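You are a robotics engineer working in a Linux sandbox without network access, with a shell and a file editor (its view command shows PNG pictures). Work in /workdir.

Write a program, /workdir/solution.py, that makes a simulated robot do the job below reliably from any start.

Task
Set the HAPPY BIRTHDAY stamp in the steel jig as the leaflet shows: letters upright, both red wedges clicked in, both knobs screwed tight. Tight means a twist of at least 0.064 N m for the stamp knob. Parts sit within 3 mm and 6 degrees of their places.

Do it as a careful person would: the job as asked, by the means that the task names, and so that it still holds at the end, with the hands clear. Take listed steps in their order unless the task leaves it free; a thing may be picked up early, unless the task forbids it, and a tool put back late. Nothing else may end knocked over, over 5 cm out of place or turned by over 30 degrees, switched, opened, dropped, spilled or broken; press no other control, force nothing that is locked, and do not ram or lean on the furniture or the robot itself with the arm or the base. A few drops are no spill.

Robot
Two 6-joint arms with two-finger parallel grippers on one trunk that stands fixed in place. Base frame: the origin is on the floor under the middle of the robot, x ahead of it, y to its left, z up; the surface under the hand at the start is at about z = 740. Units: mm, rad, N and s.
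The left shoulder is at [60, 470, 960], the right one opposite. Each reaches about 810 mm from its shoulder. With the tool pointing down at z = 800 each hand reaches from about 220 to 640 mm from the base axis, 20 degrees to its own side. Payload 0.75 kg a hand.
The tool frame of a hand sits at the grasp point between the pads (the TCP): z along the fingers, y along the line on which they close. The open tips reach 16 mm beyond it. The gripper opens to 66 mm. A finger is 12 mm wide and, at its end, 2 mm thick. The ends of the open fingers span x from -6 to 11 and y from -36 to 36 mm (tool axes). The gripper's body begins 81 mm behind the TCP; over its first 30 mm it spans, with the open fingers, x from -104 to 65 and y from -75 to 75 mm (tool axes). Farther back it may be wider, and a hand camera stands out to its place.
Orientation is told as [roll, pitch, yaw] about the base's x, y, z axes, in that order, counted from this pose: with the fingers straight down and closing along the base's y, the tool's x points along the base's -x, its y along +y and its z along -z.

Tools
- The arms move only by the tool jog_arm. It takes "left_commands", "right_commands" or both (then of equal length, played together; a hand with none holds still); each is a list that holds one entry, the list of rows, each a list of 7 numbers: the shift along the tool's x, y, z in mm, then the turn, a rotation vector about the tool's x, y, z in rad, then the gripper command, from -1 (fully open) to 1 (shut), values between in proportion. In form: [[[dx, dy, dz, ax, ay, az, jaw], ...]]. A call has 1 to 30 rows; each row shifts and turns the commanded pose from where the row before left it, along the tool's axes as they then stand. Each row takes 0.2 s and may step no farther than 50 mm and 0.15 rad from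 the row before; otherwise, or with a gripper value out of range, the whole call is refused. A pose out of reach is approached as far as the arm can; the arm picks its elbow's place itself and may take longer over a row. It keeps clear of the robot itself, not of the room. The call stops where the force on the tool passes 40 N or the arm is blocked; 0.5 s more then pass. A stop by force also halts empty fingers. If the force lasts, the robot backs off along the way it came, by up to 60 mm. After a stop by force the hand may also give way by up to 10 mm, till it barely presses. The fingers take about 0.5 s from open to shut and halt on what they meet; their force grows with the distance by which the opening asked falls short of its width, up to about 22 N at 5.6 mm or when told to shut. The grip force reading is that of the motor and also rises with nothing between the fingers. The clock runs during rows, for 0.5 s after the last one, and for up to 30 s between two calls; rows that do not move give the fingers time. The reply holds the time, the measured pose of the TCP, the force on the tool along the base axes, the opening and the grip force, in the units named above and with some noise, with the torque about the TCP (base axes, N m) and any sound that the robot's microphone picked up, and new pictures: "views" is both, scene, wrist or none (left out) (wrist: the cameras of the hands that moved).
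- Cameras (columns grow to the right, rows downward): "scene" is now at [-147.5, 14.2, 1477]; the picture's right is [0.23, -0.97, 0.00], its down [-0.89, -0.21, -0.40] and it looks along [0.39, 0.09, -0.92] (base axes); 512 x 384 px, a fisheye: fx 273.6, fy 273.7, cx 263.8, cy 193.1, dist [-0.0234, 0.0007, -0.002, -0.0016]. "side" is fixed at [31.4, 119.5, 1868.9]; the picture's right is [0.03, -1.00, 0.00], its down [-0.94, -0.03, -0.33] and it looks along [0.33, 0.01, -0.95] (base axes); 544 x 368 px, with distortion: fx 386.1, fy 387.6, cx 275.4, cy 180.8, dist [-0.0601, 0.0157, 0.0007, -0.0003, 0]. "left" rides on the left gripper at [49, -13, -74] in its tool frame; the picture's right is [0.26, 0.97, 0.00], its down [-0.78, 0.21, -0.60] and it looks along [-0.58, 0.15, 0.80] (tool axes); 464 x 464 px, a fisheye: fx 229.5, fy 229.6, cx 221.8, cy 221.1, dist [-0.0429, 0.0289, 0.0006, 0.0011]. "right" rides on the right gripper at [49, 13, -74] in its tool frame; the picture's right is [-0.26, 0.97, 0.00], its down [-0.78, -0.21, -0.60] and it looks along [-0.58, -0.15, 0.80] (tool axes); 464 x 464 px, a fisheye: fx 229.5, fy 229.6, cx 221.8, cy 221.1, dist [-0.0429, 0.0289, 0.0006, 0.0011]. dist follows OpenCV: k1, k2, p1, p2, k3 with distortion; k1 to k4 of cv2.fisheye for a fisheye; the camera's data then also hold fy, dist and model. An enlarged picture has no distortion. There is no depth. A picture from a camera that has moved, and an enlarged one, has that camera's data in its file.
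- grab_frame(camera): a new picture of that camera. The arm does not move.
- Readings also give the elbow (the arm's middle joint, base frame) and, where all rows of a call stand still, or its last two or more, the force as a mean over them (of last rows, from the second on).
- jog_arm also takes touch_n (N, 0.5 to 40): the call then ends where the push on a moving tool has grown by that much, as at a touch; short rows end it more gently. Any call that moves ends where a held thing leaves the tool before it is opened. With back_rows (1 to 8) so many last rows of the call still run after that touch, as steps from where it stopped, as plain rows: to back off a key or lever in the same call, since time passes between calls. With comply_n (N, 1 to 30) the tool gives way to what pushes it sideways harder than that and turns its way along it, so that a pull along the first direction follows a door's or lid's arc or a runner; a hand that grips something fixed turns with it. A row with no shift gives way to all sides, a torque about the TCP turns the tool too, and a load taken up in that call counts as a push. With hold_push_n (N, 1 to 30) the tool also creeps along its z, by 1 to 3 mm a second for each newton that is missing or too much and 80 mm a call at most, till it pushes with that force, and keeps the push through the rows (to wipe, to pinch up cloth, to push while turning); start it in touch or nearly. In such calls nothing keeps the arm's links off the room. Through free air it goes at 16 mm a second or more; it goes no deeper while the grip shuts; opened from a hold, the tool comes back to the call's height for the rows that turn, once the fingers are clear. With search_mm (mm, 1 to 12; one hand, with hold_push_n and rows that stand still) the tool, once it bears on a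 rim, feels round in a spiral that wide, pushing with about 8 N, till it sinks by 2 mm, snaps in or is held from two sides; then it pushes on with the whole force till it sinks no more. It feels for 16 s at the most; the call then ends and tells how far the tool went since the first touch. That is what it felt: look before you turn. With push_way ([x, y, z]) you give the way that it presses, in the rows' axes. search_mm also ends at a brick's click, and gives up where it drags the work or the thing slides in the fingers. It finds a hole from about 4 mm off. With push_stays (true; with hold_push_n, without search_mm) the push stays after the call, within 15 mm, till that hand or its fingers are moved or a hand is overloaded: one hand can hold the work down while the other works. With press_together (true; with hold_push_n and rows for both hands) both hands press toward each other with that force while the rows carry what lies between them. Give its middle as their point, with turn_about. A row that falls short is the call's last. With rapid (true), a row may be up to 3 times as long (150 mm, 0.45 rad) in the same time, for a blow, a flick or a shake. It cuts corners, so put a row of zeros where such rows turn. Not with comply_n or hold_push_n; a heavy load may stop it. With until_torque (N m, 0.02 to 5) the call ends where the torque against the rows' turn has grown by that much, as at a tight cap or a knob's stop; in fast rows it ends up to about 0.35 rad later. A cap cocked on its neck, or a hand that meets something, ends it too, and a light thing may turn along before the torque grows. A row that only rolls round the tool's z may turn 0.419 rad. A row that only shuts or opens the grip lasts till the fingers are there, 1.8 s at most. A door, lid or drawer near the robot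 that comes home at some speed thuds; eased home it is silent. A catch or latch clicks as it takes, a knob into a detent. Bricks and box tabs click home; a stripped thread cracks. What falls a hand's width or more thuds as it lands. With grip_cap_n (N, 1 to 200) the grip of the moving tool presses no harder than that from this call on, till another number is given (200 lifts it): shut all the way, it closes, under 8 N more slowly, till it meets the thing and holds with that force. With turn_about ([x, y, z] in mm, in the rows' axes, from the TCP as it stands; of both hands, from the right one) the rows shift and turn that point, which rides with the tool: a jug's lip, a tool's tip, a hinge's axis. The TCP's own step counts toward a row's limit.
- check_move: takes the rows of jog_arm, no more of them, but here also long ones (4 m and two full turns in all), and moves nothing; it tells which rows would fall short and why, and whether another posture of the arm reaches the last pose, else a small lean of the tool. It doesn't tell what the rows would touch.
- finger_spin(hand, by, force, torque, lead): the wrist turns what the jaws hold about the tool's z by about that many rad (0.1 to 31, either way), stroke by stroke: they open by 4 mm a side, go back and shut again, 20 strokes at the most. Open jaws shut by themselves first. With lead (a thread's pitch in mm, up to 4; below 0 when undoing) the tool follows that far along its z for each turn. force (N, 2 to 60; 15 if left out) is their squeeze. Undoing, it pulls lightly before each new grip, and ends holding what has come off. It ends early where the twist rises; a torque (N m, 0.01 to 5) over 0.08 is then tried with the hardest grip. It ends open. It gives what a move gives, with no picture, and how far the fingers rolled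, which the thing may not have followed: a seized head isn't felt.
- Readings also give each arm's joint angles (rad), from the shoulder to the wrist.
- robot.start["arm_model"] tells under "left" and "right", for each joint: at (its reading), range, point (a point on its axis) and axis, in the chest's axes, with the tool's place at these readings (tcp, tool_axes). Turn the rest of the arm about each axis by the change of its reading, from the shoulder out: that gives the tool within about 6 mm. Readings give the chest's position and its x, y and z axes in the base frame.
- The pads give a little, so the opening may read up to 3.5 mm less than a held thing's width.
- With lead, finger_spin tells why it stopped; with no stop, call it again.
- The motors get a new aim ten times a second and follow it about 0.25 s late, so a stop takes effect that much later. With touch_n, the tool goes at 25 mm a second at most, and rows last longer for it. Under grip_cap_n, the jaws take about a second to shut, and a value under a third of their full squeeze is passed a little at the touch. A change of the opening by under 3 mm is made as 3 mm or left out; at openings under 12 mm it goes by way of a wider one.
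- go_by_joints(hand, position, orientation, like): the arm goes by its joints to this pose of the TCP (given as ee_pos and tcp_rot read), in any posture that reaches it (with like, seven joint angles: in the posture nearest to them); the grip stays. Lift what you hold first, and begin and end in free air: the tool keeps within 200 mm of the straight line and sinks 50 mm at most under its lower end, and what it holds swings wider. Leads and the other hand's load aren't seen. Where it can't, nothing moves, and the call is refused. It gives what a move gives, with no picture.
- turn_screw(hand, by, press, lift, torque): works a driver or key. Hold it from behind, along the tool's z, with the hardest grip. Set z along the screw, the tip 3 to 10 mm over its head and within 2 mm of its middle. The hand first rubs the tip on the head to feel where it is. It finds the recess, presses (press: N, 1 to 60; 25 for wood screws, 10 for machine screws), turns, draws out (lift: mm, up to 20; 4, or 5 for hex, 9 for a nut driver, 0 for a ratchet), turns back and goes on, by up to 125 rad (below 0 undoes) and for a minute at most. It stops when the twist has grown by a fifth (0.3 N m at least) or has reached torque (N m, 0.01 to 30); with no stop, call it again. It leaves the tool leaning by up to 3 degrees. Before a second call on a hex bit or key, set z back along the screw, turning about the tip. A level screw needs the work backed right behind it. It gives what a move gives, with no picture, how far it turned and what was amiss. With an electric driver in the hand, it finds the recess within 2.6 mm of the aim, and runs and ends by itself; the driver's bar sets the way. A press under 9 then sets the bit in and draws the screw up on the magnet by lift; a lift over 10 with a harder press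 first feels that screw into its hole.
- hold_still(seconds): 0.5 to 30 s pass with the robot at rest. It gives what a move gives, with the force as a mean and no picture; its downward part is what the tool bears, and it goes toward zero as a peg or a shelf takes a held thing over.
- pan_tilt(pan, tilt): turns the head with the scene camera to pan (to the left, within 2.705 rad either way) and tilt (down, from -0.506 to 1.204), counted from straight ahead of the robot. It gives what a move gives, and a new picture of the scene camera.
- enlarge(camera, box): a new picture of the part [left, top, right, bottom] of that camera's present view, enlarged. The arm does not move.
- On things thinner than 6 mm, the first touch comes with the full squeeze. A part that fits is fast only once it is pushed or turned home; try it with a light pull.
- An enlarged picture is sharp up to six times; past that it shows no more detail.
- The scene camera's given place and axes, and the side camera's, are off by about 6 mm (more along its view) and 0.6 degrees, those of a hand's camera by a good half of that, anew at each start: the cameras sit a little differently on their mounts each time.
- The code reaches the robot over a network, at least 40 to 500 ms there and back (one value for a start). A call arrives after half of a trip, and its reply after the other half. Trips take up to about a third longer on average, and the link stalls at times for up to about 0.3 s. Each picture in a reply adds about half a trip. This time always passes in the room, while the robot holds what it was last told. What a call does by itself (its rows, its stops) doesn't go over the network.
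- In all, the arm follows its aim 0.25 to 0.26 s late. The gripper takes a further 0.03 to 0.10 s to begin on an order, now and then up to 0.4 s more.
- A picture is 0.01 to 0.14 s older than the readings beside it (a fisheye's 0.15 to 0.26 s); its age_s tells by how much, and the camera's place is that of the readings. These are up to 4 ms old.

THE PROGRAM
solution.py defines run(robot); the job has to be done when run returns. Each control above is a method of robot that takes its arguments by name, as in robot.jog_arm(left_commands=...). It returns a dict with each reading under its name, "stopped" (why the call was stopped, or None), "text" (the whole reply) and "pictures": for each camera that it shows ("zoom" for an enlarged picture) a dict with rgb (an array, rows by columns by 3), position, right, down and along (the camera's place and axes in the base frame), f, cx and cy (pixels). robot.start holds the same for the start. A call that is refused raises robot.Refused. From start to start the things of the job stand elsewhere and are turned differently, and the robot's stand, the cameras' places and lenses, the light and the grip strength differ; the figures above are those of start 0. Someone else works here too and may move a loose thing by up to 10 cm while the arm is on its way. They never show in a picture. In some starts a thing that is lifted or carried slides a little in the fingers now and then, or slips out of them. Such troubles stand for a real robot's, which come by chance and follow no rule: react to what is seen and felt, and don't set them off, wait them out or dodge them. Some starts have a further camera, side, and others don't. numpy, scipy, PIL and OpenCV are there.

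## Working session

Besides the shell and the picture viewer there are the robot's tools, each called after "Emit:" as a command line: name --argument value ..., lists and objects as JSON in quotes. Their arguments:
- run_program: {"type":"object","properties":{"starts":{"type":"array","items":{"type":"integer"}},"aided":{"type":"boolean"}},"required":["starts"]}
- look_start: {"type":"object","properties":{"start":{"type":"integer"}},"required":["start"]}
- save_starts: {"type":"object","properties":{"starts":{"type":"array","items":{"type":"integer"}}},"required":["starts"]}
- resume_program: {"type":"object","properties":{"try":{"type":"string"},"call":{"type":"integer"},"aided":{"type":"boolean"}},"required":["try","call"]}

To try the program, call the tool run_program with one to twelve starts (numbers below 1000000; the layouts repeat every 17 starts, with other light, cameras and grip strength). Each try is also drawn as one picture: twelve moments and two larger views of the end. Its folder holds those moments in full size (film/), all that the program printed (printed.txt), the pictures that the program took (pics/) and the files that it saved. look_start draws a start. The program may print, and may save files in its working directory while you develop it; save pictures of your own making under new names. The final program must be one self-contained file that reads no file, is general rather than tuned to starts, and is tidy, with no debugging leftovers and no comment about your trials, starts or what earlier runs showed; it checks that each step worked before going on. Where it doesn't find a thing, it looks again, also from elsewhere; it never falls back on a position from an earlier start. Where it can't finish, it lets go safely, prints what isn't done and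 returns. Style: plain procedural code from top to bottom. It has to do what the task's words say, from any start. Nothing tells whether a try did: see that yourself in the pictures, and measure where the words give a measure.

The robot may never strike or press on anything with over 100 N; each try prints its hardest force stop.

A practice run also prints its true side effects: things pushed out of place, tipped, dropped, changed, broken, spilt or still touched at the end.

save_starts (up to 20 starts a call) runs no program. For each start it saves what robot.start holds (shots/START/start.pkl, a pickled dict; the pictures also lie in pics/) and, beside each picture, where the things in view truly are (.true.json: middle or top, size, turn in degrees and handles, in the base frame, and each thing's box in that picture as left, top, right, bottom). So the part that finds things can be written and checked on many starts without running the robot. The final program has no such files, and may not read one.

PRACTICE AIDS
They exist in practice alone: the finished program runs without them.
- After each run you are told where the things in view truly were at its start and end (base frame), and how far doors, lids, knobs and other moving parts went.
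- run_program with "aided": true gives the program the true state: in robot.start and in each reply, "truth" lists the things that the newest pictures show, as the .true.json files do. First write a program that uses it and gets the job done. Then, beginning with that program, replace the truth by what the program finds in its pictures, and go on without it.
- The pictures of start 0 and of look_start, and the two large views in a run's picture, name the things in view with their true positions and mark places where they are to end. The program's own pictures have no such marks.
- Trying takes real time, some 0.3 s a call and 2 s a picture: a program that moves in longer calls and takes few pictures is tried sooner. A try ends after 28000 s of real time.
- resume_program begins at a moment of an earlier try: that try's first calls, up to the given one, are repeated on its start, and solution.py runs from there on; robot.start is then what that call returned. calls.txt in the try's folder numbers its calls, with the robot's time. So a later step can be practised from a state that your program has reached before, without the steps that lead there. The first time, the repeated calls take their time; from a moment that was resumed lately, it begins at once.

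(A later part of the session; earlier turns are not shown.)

```bash
cd /workdir && cat src/p6_arms.py src/p7_clearance.py
```

```text
# ---------------------------------------------------------------- moving an arm

JOINT_LOW = np.array([-2.0, -1.5, 0.47, -2.9, 0.2, -2.9])
JOINT_HIGH = np.array([2.0, 1.2, 2.9, 2.9, 2.05, 2.9])
SAG = np.array([0, -8, 0, 2, -2, 0]) * 1e-3
LEAST_STEP = np.array([1, 1, 1.5, 3, 3, 3]) * 1e-3
STIFFNESS = np.array([43, 265, 227, 10, 37, 10]) * 1e3
WIDE_OPEN = 66.0


def read_tool(reply, name):
    return rigid(reply[name + '_ee_pos'], Rotation.from_euler('xyz', reply[name + '_tcp_rot']).as_rotvec()) @ DOWN


def arm_of(start, name):
    """An arm's state. Joints and tool are the true ones, as far as its errors are calibrated."""
    lens = view_of(start['pictures'][name])
    mount = inv(read_tool(start, name)) @ lens.pose
    shoulder = np.array([60.0, 470 * SIDES[name], 960])
    arm = Record(name=name, side=SIDES[name], lens=lens, nominal_shoulder=shoulder, shoulder=shoulder,
                 nominal_mount=mount, mount=mount, offsets=np.zeros(6), lean=np.zeros(6), push=0.0,
                 opening=WIDE_OPEN, width=WIDE_OPEN, load=None, hold=None, parked=False, tint=None)
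    locate(arm, read_tool(start, name))
    arm.goal = arm.tool
    return arm


def read_joints(arm, read):
    return joints_for(Record(shoulder=arm.nominal_shoulder), read, nearest=True)


def locate(arm, read):
    arm.read = read
    arm.joints = read_joints(arm, read) + arm.offsets
    arm.tool = tool_at(arm, arm.joints)
    if arm.load:
        arm.load.pose = arm.tool @ arm.hold


def note(cell, reply):
    cell.clicks += any(sound in str(reply.get('heard')) for sound in ('snap', 'click'))
    for arm in cell.arms:
        arm.width = reply[arm.name + '_width']
        locate(arm, read_tool(reply, arm.name))
    return reply


def jog(cell, arm, steps, **options):
    """Play rows of six numbers with the arm's present opening."""
    rows = [[*map(float, step), 1 - 2 * float(arm.opening) / WIDE_OPEN] for step in steps]
    arm.parked = False
    for first in range(0, len(rows), 30):
        reply = note(cell, cell.robot.jog_arm(**{arm.name + '_commands': [rows[first:first + 30]]}, **options))
        if reply['stopped']:
            arm.lean, arm.push, arm.goal = -SAG / play_at(arm.joints), 0.0, arm.tool
            if not options:
                raise Trouble(f"the {arm.name} arm was stopped: {reply['stopped']}")
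            break
    return reply


def play_at(joints):
    """How far each joint's aim has to go back before friction lets the joint follow."""
    return (np.array([3.5, 30, 10, 5, 7, 5]) + np.multiply.outer(joints[..., 1], [0, 13, 0, 0, 0, 0])) * 1e-3


def give_at(arm, joints):
    """How far each joint's aim has to go on for the fingertips to push down with one newton."""
    nudged = carry(tool_at(arm, joints[:, None] + 1e-4 * np.eye(6)), FINGERTIP)
    return (carry(tool_at(arm, joints), FINGERTIP)[:, 2:] - nudged[..., 2]) / 1e-4 / STIFFNESS


def follow(cell, arm, path, lead=0.5, push=0.0, **options):
    """Move along a path of joint angles from its first on, and come to push down by so many newtons on the way.

    Each aim leads its joint by a share of the play, in the direction in which the joint goes.
    """
    if not np.isfinite(path).all() or (np.abs(np.diff(path, axis=0)) > 1).any():
        raise Trouble(f'a move is out of the {arm.name} arm\'s reach')
    leans = [arm.lean]
    for step in np.diff(path, axis=0):
        leans.append(np.clip(leans[-1] + step / LEAST_STEP, -lead, lead))
    pushes = arm.push + np.clip(push - arm.push, *np.outer((-3, 3), np.arange(len(path))))[:, None]
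    aims = tool_at(arm, path - arm.offsets + SAG + leans * play_at(path) + pushes * give_at(arm, path))
    steps = []
    for change in inv(aims[:-1]) @ aims[1:]:
        count = int(max(norm(origin(change)) / 49, norm(turn_of(change)) / 0.149)) + 1
        turn = turn_of(change) / count
        steps += [[*carry(rigid(turn=-k * turn), origin(change) / count), *turn] for k in range(count)]
    arm.lean, arm.push, arm.goal = leans[-1], pushes[-1, 0], tool_at(arm, path[-1])
    return jog(cell, arm, steps + [np.zeros(6)] * 2, **options)


def line(start, end, stride):
    """Poses along a straight way, at most a stride apart; a degree of turn counts as three mm."""
    shift, turn = origin(end) - origin(start), turn_of(end @ inv(start))
    shares = np.linspace(0, 1, 2 + int(max(norm(shift), 3 * norm(turn) / DEG) / stride))[1:, None]
    return rigid(origin(start) + shares * shift, shares * turn) @ rigid(-origin(start)) @ start


def glide(cell, arm, *tools, stride=8.0, touching=False, **options):
    """Move in straight lines: from where the tool is or, while it is touching something, from its last goal."""
    start = arm.goal if touching else arm.tool
    ways = [line(*ends, stride) for ends in zip((start, *tools), tools)]
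    return follow(cell, arm, joints_for(arm, np.vstack([start[None], *ways])), **options)


def ease(cell, arm):
    """Take the push off a hand that bears on something."""
    follow(cell, arm, np.linspace(joints_for(arm, arm.goal), arm.joints, 2 + int(arm.push / 3)), lead=0)


def miss(arm, tool, point=FINGERTIP):
    return carry(tool, point) - carry(arm.tool, point)


def settle(cell, arm, tool, tolerance, point=FINGERTIP):
    """Glide to a pose, and correct till a point of the tool is within a tolerance of it that grows after some tries."""
    for extra in 0.3 * np.maximum(np.arange(-3, 7), 0):
        reply = glide(cell, arm, tool)
        if norm(miss(arm, tool, point)) < tolerance + extra or reply[arm.name + '_ft_force'][2] > 14:
            break
    if norm(miss(arm, tool, point)) > tolerance + 2:
        raise Trouble(f'the {arm.name} hand does not get where it is sent')


def feel_round(cell, arm, tool, radius):
    """Take a hand that bears on something once round a level circle."""
    glide(cell, arm, *rigid(carry(about(Z, np.arange(9) * np.pi / 4), radius * X)) @ tool, tool, touching=True)


def set_jaws(cell, arm, opening):
    arm.opening = opening
    jog(cell, arm, np.zeros((4, 6)))


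def raised(pose, height):
    return rigid(np.multiply.outer(height, Z)) @ pose


# ---------------------------------------------------------------- keeping clear of things

def hand_balls(arm, opening):
    """Balls (x, y, z, radius) that cover a hand, in the tool's axes."""
    balls = [(55, -14 * arm.side, -83, 16), (35, 0, -102, 19), (-82, 0, -122, 31), (-45, 0, -112, 25),
             (0, 0, -135, 48), (0, 0, -175, 42), (0, 0, -205, 48)] + [(0, y, -97, 24) for y in range(-60, 61, 20)]
    for s in (-1, 1):
        for share in (0.02, 0.1, 0.2, 0.32, 0.46, 0.62, 0.8, 1):
            (left, right), (inner, outer), z = (tip + share * np.subtract(root, tip) for tip, root in FINGER)
            radius, y = (outer - inner) / 2, s * (opening + inner + outer) / 2
            balls += [(x, y, z, radius) for x in np.linspace(left + 0.6 * radius, right - 0.6 * radius, 4)]
        balls += [(x, s * (opening / 2 + 12), z, 13) for x in (-9, 16) for z in (-34, -50, -66)]
    return np.array(balls)


def load_balls(kind, hold):
    points = kind.shape.points[::len(kind.shape.points) // 80]
    return np.c_[carry(hold, points), np.zeros(len(points))]


def boxes_of(things):
    return [(thing.pose @ place, half, rounding) for thing in things for place, half, rounding in thing.kind.boxes]


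def obstacles(cell, *but):
    """Boxes (pose, half sizes, rounding) for table, walls, the robot's deck, the next table and the things."""
    (_, right), (back, left) = cell.bounds
    room = [((0, -2000, 0), (2000, 2000, TABLE)),
            ((0, -2000, 0), (2000, right, 2000)), ((back, -2000, 0), (2000, 2000, 2000)),
            ((-500, -700, 0), (182, 700, 835)), ((0, left, 0), (2000, 2000, 860))]
    return ([(rigid(np.add(low, high) / 2), np.subtract(high, low) / 2, 0.0) for low, high in room]
            + boxes_of([thing for thing in cell.things if thing not in but]))


def clearance(poses, balls, boxes, enough):
    """For each pose, the gap between balls that ride on it and the nearest box, up to what is enough."""
    gaps = np.full(len(poses), float(enough))
    centres = carry(poses, balls[:, :3]).reshape(-1, 3)
    radii, owners = np.tile(balls[:, 3], len(poses)), np.repeat(np.arange(len(poses)), len(balls))
    low, high = (np.ascontiguousarray(centres.T + s * (radii + enough)) for s in (-1, 1))
    for pose, half, rounding in boxes if len(poses) else ():
        middle, extent = origin(pose)[:, None], np.abs(pose[:3, :3]) @ half[:, None]
        near = np.flatnonzero(((low < middle + extent) & (high > middle - extent)).all(0))
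        beyond = np.abs((centres[near] - origin(pose)) @ pose[:3, :3]) - half + rounding
        distance = norm(np.maximum(beyond, 0), axis=1) + np.minimum(beyond.max(1), 0) - rounding
        np.minimum.at(gaps, owners[near], distance - radii[near])
    return gaps


FOREARM_BALLS = np.array([(0, 0, z, 45) for z in range(0, 300, 50)], float)


def arm_clearance(arm, joints, opening, boxes, enough, load=np.zeros((0, 4))):
    _, forearm, tool = links(arm, joints)
    return np.minimum(clearance(tool, np.vstack([hand_balls(arm, opening), load]), boxes, enough),
                      clearance(forearm, FOREARM_BALLS, boxes, enough))


def strain(joints):
    """A cost that grows as a joint nears the end of its range, and is infinite beyond it."""
    slack = np.nan_to_num(np.minimum(joints - JOINT_LOW, JOINT_HIGH - joints), nan=-1).min(-1)
    return np.where(slack > 0, np.exp(-slack / 0.12), np.inf)


def sweep(arm, start, end):
    """Joint angles evenly on the way from one set to another, a row apart.

    An arm that is nearly straight goes slowly, because its joints' friction then reads as a large force.
    """
    tools = tool_at(arm, np.linspace(start, end, 11))
    changes = inv(tools[:-1]) @ tools[1:]
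    rows = 10 * max(norm(origin(changes), axis=1).max() / 36, norm(turn_of(changes), axis=1).max() / 0.135)
    rows = max(rows, np.abs(end - start).max() / 0.25) * np.interp(min(start[2], end[2]), (0.9, 1.3), (3, 1))
    return np.linspace(start, end, 2 + int(rows))[1:]


def parking(arm):
    return joints_for(arm, rigid((250, 480 * arm.side, 1000)) @ DOWN)


def travel(cell, arm, tool):
    """Go to a pose through free air, in an arc as high as it takes. The other arm is parked first."""
    goal, start = joints_for(arm, tool), arm.joints
    if not np.isfinite(goal).all():
        raise Trouble(f'a place is out of the {arm.name} arm\'s reach')
    if np.abs(goal - parking(arm)).max() > 0.01:
        park(cell, *[other for other in cell.arms if other is not arm])
    boxes = obstacles(cell, arm.load)
    load = load_balls(arm.load.kind, arm.hold) if arm.load else np.zeros((0, 4))
    opening = max(arm.opening, arm.width)
    ends = arm_clearance(arm, np.array([start, goal]), opening, boxes, 25, load)
    best = (-np.inf, None)
    for middle, lift in itertools.product(([], [parking(arm)]), (0.05, 0.12, 0.22, 0.35)):
        up = np.array([0, -lift, 0, 0, 0, 0])
        stops = [start, start + up, *middle, goal + up, goal]
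        legs = [sweep(arm, *leg) for leg in zip(stops, stops[1:])]
        gaps = [arm_clearance(arm, leg, opening, boxes, 25, load).min() for leg in legs]
        room = min(gaps[0] - (ends[0] - 25), *gaps[1:-1], gaps[-1] - (ends[1] - 25))
        best = max(best, (room, legs), key=lambda route: route[0])
        if room > 22:
            break
    if best[0] < 8:
        raise Trouble(f'the {arm.name} arm has no free way')
    follow(cell, arm, np.vstack([start, *best[1]]))


def park(cell, *arms):
    for arm in arms:
        if not arm.parked:
            travel(cell, arm, tool_at(arm, parking(arm)))
            arm.parked = True
```

```bash
cd /workdir && cat src/p9_plan.py src/pa_skills.py
```

```text
# ---------------------------------------------------------------- planning how to get a part to its place

JAW_GAP = 4.5
MOVE_COST = 2.0


def hover(tool):
    """The pose above a grasp at which the fingertips clear everything on the table."""
    return raised(tool, np.maximum(TABLE + 60 - carry(tool, FINGERTIP)[..., 2], 25))


def grasp_costs(arm, kind, poses, boxes, gap):
    """The cost of each grasp of a part at each of these poses: by reach alone, or with boxes by room as well."""
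    slopes = np.einsum('...i,gij->...gj', poses[..., 2, :3], kind.grasps[:, :3, :3])
    usable = np.nonzero((slopes[..., 2] < -np.cos(58 * DEG)) & (np.abs(slopes[..., 1]) < 0.52))
    tools, widths = poses[usable[:-1]] @ kind.grasps[usable[-1]], kind.widths[usable[-1]]
    joints = joints_for(arm, tools)
    cost = 2 * strain(joints) + 1.5 * (1 + tools[:, 2, 2]) + 4 * np.abs(tools[:, 2, 1])
    for width in np.unique(widths[np.isfinite(cost)]) if boxes else ():
        chosen = np.flatnonzero(np.isfinite(cost) & (widths == width))
        above = joints_for(arm, hover(tools[chosen]))
        fine = np.isfinite(strain(above)) & (np.abs(above - joints[chosen]).max(1) < 0.6)
        gaps = np.zeros(len(chosen))
        gaps[fine] = np.minimum(arm_clearance(arm, joints[chosen[fine]], width + 2 * gap, boxes, 15),
                                arm_clearance(arm, above[fine], WIDE_OPEN, boxes, 20) - 5)
        cost[chosen] += np.where(gaps > 1, 4 * np.exp(-gaps / 2.5), np.inf)
    costs = np.full(slopes.shape[:-1], np.inf, np.float32)
    costs[usable] = cost
    return costs


def hold_costs(cell, kind, poses, boxes=None, gap=JAW_GAP):
    """Costs by pose, twin and hold. A hold is an arm with a grasp in which the fingers touch with their tips alone."""
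    snug = np.zeros(len(kind.grasps))
    for width in np.unique(kind.widths):
        room = clearance(kind.grasps[kind.widths == width], hand_balls(cell.arms[1], width + 4), kind.boxes, 5)
        snug[kind.widths == width] = np.where(room > 1, 0, np.inf)
    return np.concatenate([grasp_costs(arm, kind, poses[:, None] @ kind.twins, boxes, gap) + snug.astype(np.float32)
                           for arm in cell.arms], 2)


def pick_costs(cell, thing, boxes):
    """The ways to take a part up: costs by skew, twin and hold, and for each skew the part's pose and the jaws' gap.

    The jaws may close somewhat askew on a part that is hard to reach, which turns it square to them.
    """
    ways = []
    for skew in np.array([0] if thing.kind is FRAME else [0, -10, 10, -20, 20, -28, 28]) * DEG:
        if not ways or ways[0][0].min() > 2:
            pose = rigid(middle_of(thing), skew * Z) @ rigid(-middle_of(thing)) @ thing.pose
            gap = JAW_GAP + 12 * abs(skew)
            ways.append((hold_costs(cell, thing.kind, pose[None], boxes, gap)[0] + 9 * abs(skew), pose, gap))
    return [np.array(column) for column in zip(*ways)]


def stages_for(cell, thing, rests=None):
    """Some free places on the table where a part can be put down to be gripped anew, and a cost for each."""
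    (_, right), (back, left) = cell.bounds
    taken = np.ones((500, 800), np.uint8)
    taken[110:int(back / 2), int(right / 2) + 400:int(left / 2) + 400] = 0
    for pose, half, _ in boxes_of([other for other in cell.things if other is not thing]):
        corners = carry(pose, block(*zip(-half, half)))[:, 1::-1] / 2 + (400, 0)
        cv2.fillConvexPoly(taken, cv2.convexHull(np.rint(corners).astype(np.int32)), 1)
    room = 2 * ndimage.distance_transform_edt(1 - taken).astype(np.float32)
    random, count = cell.random, 12000
    places = rigid(random.uniform((240, -560, TABLE), (600, 420, TABLE), (count, 3)),
                   np.multiply.outer(random.uniform(0, 2 * np.pi, count), Z))
    rests = np.array(rests or thing.kind.rests[:-1] or thing.kind.rests)
    chosen = random.integers(0, len(rests), count)
    poses = places @ rests[chosen]
    gaps = sample(room, carry(poses, load_balls(thing.kind, np.eye(4))[:, :3])[..., 1::-1] / 2 + (400, 0)).min(1)
    costs = (np.where(gaps > 8, 2 * np.exp(-gaps / 20), np.inf) + 0.5 * (chosen > 0)
             + norm(origin(places)[:, :2] - (320, -60), axis=1) / 500)
    order = np.argsort(costs + random.uniform(0, 6, count))[:2400 // max(len(thing.kind.twins), 8)]
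    order = order[np.isfinite(costs[order])]
    return poses[order], costs[order]


def cheapest_chain(costs, tolls, ends):
    """The cost of the cheapest way from the first state to one of the last few, and its (hold, next state) moves.

    Costs are by state and by hold; a move needs one hold at both of its ends.
    """
    reached = np.where(np.arange(len(costs)) == 0, 0, np.inf)
    layers, best = [], (np.inf, [])
    while len(layers) < 4 and reached.min() + MOVE_COST < best[0]:
        picks = reached[:, None] + costs
        places = picks.min(0) + costs
        layers.append((picks.argmin(0), places.argmin(1)))
        reached = places.min(1) + tolls + MOVE_COST
        state = len(costs) - ends + reached[-ends:].argmin()
        if reached[state] < best[0]:
            best = (reached[state], [])
            for sources, holds in layers[::-1]:
                best[1].insert(0, (holds[state], state))
                state = sources[holds[state]]
        reached[0] = reached[-ends:] = np.inf
    return best


def plan_move(cell, thing, goal=None, extra=0.0):
    """The first move of the best way to get a part to its goal, or else to any free place; None if there is none.

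    Extra is a further cost at the goal for each arm and grasp. In the move, `approach` is the tool's pose in the
    part's axes before the jaws close, `grasp` the same after, and `target` the pose to put the part in.
    """
    kind, others = thing.kind, obstacles(cell, thing)
    picks, sources, gaps = pick_costs(cell, thing, others)
    picks += cell.random.uniform(0, max(cell.failures - 1, 0), picks.shape[-1] // 6).repeat(6)
    poses, tolls, total, chain = np.zeros((0, 4, 4)), np.zeros(1), np.inf, []
    costs = np.zeros((0, *picks.shape[1:]), np.float32)
    if goal is not None:
        poses, tolls = goal[None], np.zeros(2)
        costs = hold_costs(cell, kind, poses, others) + np.float32(np.ravel(extra))
        total, chain = cheapest_chain(np.vstack([picks.min((0, 1)), costs.min(1)]), tolls, 1)
    if total > 2 * MOVE_COST + 2.5 and np.isfinite(picks).any():
        stages, fees = stages_for(cell, thing)
        ends, checked = len(poses) or len(stages), {len(stages)}
        poses, tolls = np.vstack([stages, poses]), np.insert(tolls, 1, fees)
        costs = np.vstack([hold_costs(cell, kind, stages), costs])
        least = np.vstack([picks.min((0, 1)), costs.min(1)])
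        while ends:
            total, chain = cheapest_chain(least, tolls, ends)
            doubtful = [state - 1 for _, state in chain if state - 1 not in checked]
            if not doubtful:
                break
            costs[doubtful] = hold_costs(cell, kind, poses[doubtful], others)
            least[1:][doubtful] = costs[doubtful].min(1)
            least[1:][np.setdiff1d(range(len(poses)), [*checked, *doubtful])] += 0.1
            checked.update(doubtful)
    if not chain:
        return None
    hold, state = chain[0]
    side, number = divmod(hold, len(kind.grasps))
    skew, twin = divmod(picks[..., hold].argmin(), len(kind.twins))
    return Record(thing=thing, arm=cell.arms[side], grasp=kind.grasps[number], width=kind.widths[number],
                  gap=gaps[skew], last=len(chain) == 1, cost=total,
                  approach=inv(thing.pose) @ sources[skew] @ kind.twins[twin] @ kind.grasps[number],
                  target=poses[state - 1] @ kind.twins[costs[state - 1, :, hold].argmin()])


# ---------------------------------------------------------------- measuring with a hand's camera

def finger_solids(side):
    (tip_xs, root_xs), (tip_ys, root_ys), (tip_z, root_z) = FINGER
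    root = block(root_xs, side * np.array(root_ys), (root_z,))
    return [np.vstack([root, end]) for end in (block(tip_xs, side * np.array(tip_ys), (tip_z,)),
                                               block((-22, 33), (9 * side, 26 * side), (-62,)))]


FINGER_FACES = {side: [faces_of(solid) for solid in finger_solids(side)] for side in (-1, 1)}
ON_TABLE = (3, 3, 1, 0.4, 0.4, 5)
IN_HAND = (2, 0.4, 2, 0.7, 5, 0.7)


def apart(thing, other):
    return norm(middle_of(thing) - middle_of(other))


def end_for_end(thing):
    middle = thing.kind.shape.middle
    return thing.pose @ rigid(middle, np.pi * X) @ rigid(-middle)


def screens_near(cell, thing):
    return [(faces, other.pose, 0.3) for other in cell.things for faces in other.kind.shape.faces
            if other is not thing and not other.doubtful
            and apart(thing, other) < thing.kind.radius + other.kind.radius + 40]


def measure(cell, arm, view, thing, spread, axes=None):
    """Fit a thing's pose in a hand's view. Keeps it and returns the share of edges found if that is enough, else 0.

    A knob's turn about its own axis does not show, and is left as it was.
    """
    screens = [(faces, arm.tool @ rigid(side * arm.width / 2 * Y), 0.7)
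               for side, solids in FINGER_FACES.items() for faces in solids]
    pose, share = fit([view], thing.kind.shape, thing.pose, spread, axes, screens + screens_near(cell, thing))
    if share < 0.4:
        return 0.0
    if thing.kind is KNOB:
        pose = pose @ about(Z, -turn_of(inv(thing.pose) @ pose)[2])
    thing.pose = pose
    if thing is arm.load:
        arm.hold = inv(arm.tool) @ pose
    return share


def view_on(cell, arm, thing):
    return hand_view(cell, arm, around(middle_of(thing), min(thing.kind.radius + 18, 90)))


def misread(view, thing):
    """Whether a view shows a stamp to have another sign, or to be turned another way, than it was taken to."""
    seen = thing_of(thing.kind, thing.pose)
    if thing.sign is None or not identify(view, seen, 2, 90) or seen.lead < 0.07:
        return False
    return seen.sign != thing.sign or (seen.sign != FLOWER and seen.pose[:3, 0] @ thing.pose[:3, 0] < 0.5)


def doubt(thing, reason):
    """Mark a part as one to be looked for anew, and give the trouble that this is."""
    thing.set, thing.doubtful, thing.examined = False, True, False
    return Trouble(f'the {thing.kind.name} {reason}')


def confirm(cell, arm, thing):
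    """Measure a part before it is gripped, and make sure that it lies as the plan took it to."""
    view = view_on(cell, arm, thing)
    spread = np.multiply(ON_TABLE, (1, 1, 1, 1, 1, 0.3) if thing.kind is FRAME else 1)
    share = measure(cell, arm, view, thing, spread)
    if thing.kind is WEDGE and not thing.examined:
        pose, thing.pose = thing.pose, end_for_end(thing)
        reversed_share, red = measure(cell, arm, view, thing, spread), colours_in(view)['red']
        first, second = (silhouette(view, WEDGE.shape.solids, trial) > 0 for trial in (pose, thing.pose))
        if reversed_share > max(share + 2 * ((second != red).sum() - (first != red).sum()) / first.sum(), 0.6):
            thing.examined = True
            raise Trouble('the wedge lies the other way round')
        thing.pose = pose
    if share < (0.4 if thing.examined else 0.55) or misread(view, thing):
        raise doubt(thing, 'is not as it was seen')


def see_load(cell, arm, view):
    """Measure how the hand holds its load."""
    spread = np.multiply(IN_HAND, (1, 1, 1, 1, 0.4, 1) if arm.load.kind is FRAME else 1)
    share = 0.0
    for width in (1, 3):
        before = arm.hold
        found = measure(cell, arm, view, arm.load, width * spread, arm.tool)
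        arm.hold, share = (arm.hold, found) if found > share + 0.1 else (before, share)
        arm.load.pose = arm.tool @ arm.hold
        if share > 0.8:
            break
    return share


def check_load(cell, arm, view=None):
    if arm.width < 8:
        raise Trouble(f'the {arm.load.kind.name} has slipped out of the fingers')
    if not see_load(cell, arm, view or view_on(cell, arm, arm.load)):
        raise Trouble(f'the {arm.load.kind.name} is not seen between the fingers')


def slants():
    """Many turns of a hand that points more or less down."""
    spin, lean, roll = np.random.default_rng(2).uniform(0, (360, 60, 360), (2500, 3)).T * DEG
    return about(Z, spin) @ about(Y, lean) @ about(Z, roll) @ DOWN


def go_to_best(cell, tools, costs):
    """Take an open hand to the cheapest of these poses that has room to spare. Returns its arm and the pose."""
    choices = []
    for arm in cell.arms:
        joints = joints_for(arm, tools)
        totals = costs + strain(joints) + 0.3 * arm.parked
        best = [k for k in np.argsort(totals)[:300] if np.isfinite(totals[k])]
        gaps = arm_clearance(arm, joints[best], WIDE_OPEN, obstacles(cell), 13)
        choices += [(totals[k], arm, tools[k]) for k, gap in zip(best, gaps) if gap > 12]
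    if not choices:
        raise Trouble('no hand can get to a place')
    _, arm, tool = min(choices, key=lambda choice: choice[0])
    arm.opening = WIDE_OPEN
    travel(cell, arm, tool)
    return arm, tool


def look_at(cell, point, way, distance, reach):
    """A view of what is within reach of a point, by a hand that is a distance off and sees it from about this way."""
    tools = rigid(point) @ slants() @ rigid(-distance * Z)
    sights = unit(carry(tools, (49, 0, -74)) - point)
    arm, _ = go_to_best(cell, tools, 4 * norm(sights - unit(way), axis=1))
    return hand_view(cell, arm, around(point, reach))


# ---------------------------------------------------------------- picking up and putting down

def take(cell, move):
    """Look at a part from above it, grip it and lift it."""
    arm, thing = move.arm, move.thing
    arm.opening = WIDE_OPEN
    travel(cell, arm, hover(thing.pose @ move.approach))
    confirm(cell, arm, thing)
    tool = thing.pose @ move.approach
    lift = max(TABLE + 3 - carry(tool, block(FINGER[0][0], (-15, 15), FINGER[2][:1]))[:, 2].min(), 0)
    tool = raised(tool, lift)
    thing.examined = False
    set_jaws(cell, arm, min(move.width + 2 * move.gap, WIDE_OPEN))
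    glide(cell, arm, hover(tool), raised(tool, 18))
    settle(cell, arm, raised(tool, 9), 2.0)
    settle(cell, arm, tool, 1.3)
    set_jaws(cell, arm, 0.0)
    if not -4.5 < arm.width - move.width < move.gap:
        raise doubt(thing, 'is not between the fingers')
    arm.load, arm.hold = thing, rigid(-lift * tool[2, :3]) @ inv(move.grasp)
    glide(cell, arm, hover(tool))
    check_load(cell, arm)


def rise(cell, arm):
    """Lift a hand that is low down straight up, as far as the arm can."""
    if carry(arm.goal, FINGERTIP)[2] < TABLE + 70:
        way = line(arm.goal, hover(arm.goal), 8)
        glide(cell, arm, *way[np.isfinite(joints_for(arm, way)).all(1)][-1:], touching=True)


def let_go(cell, arm, gap=JAW_GAP, pressing=True):
    """Open the jaws and lift the hand clear."""
    if pressing:
        ease(cell, arm)
    arm.load = None
    set_jaws(cell, arm, min(arm.width + 2 + 2 * gap, WIDE_OPEN) if arm.opening == 0 else arm.opening)
    rise(cell, arm)
    set_jaws(cell, arm, WIDE_OPEN)


def check_room(cell, arm, pose):
    """Make sure that the hand, as it now holds its load, can put it in a pose."""
    joints = joints_for(arm, (pose @ inv(arm.hold))[None])
    if np.isinf(strain(joints)) or arm_clearance(arm, joints, arm.width + 6, obstacles(cell, arm.load), 1) < -1.5:
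        raise Trouble(f'the {arm.load.kind.name} has shifted too far in the fingers')


def set_down(cell, arm, target):
    thing, tool = arm.load, target @ inv(arm.hold)
    glide(cell, arm, hover(tool), raised(tool, 8))
    settle(cell, arm, raised(tool, 3), 2.0)
    glide(cell, arm, raised(tool, -2))
    let_go(cell, arm, pressing=False)
    thing.pose = target


def put_down(cell, arm, target):
    travel(cell, arm, hover(target @ inv(arm.hold)))
    check_load(cell, arm)
    check_room(cell, arm, target)
    set_down(cell, arm, target)


def put_aside(cell, arm):
    """Put the load down at any free place, however it is held."""
    thing = arm.load
    see_load(cell, arm, view_on(cell, arm, thing))
    as_held = Record(grasps=inv(arm.hold)[None], widths=np.array([arm.width + 1]))
    for rests in (None, [resting(thing.kind.shape, thing.pose)]):
        stages, fees = stages_for(cell, thing, rests)
        poses = stages[:, None] @ thing.kind.twins
        costs = grasp_costs(arm, as_held, poses, obstacles(cell, thing), JAW_GAP)[..., 0] + fees[:, None]
        if np.isfinite(costs).any():
            target = poses.reshape(-1, 4, 4)[costs.argmin()]
            travel(cell, arm, hover(target @ inv(arm.hold)))
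            return set_down(cell, arm, target)
    raise Trouble(f'there is no place to put the {thing.kind.name} down')


def free_hands(cell):
    """After a trouble, leave both hands empty, open and clear of things."""
    for arm in cell.arms:
        if arm.load:
            ease(cell, arm)
            rise(cell, arm)
            if arm.width > 8:
                put_aside(cell, arm)
            else:
                cell.things.remove(arm.load)
        if arm.opening < WIDE_OPEN:
            let_go(cell, arm)


def make_room(cell, thing):
    """Move the loose neighbour away that most hinders the gripping of a part."""
    def free_without(*others):
        return np.isfinite(pick_costs(cell, thing, obstacles(cell, thing, *others))[0]).any()

    def rank(other):
        return apart(thing, other) + 150 * (other.sign in cell.homes) + 200 * (not free_without(other))

    near = [other for other in loose(cell) if other is not thing and not other.doubtful and apart(thing, other) < 150]
    if free_without(*near) and not free_without():
        for other in sorted(near, key=rank):
            move = plan_move(cell, other)
            if move:
                cell.shifted.add(other.sign)
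                take(cell, move)
                return put_down(cell, move.arm, move.target)
    raise doubt(thing, 'cannot be brought to its place')


def bring(cell, parts, goal=None, extra=0.0):
    """Get the handiest of some parts into the hand that can put it in a goal, or else in any free place.

    It goes by way of the table if need be. Returns that arm and the pose to put the part in.
    """
    for _ in range(7):
        moves = [move for move in (plan_move(cell, thing, goal, extra) for thing in parts) if move]
        if not moves:
            make_room(cell, parts[0])
            continue
        move = min(moves, key=lambda move: move.cost)
        take(cell, move)
        if move.last:
            return move.arm, move.target
        put_down(cell, move.arm, move.target)
        parts = [move.thing]
    raise Trouble(f'there is no way to bring the {parts[0].kind.name}')
```

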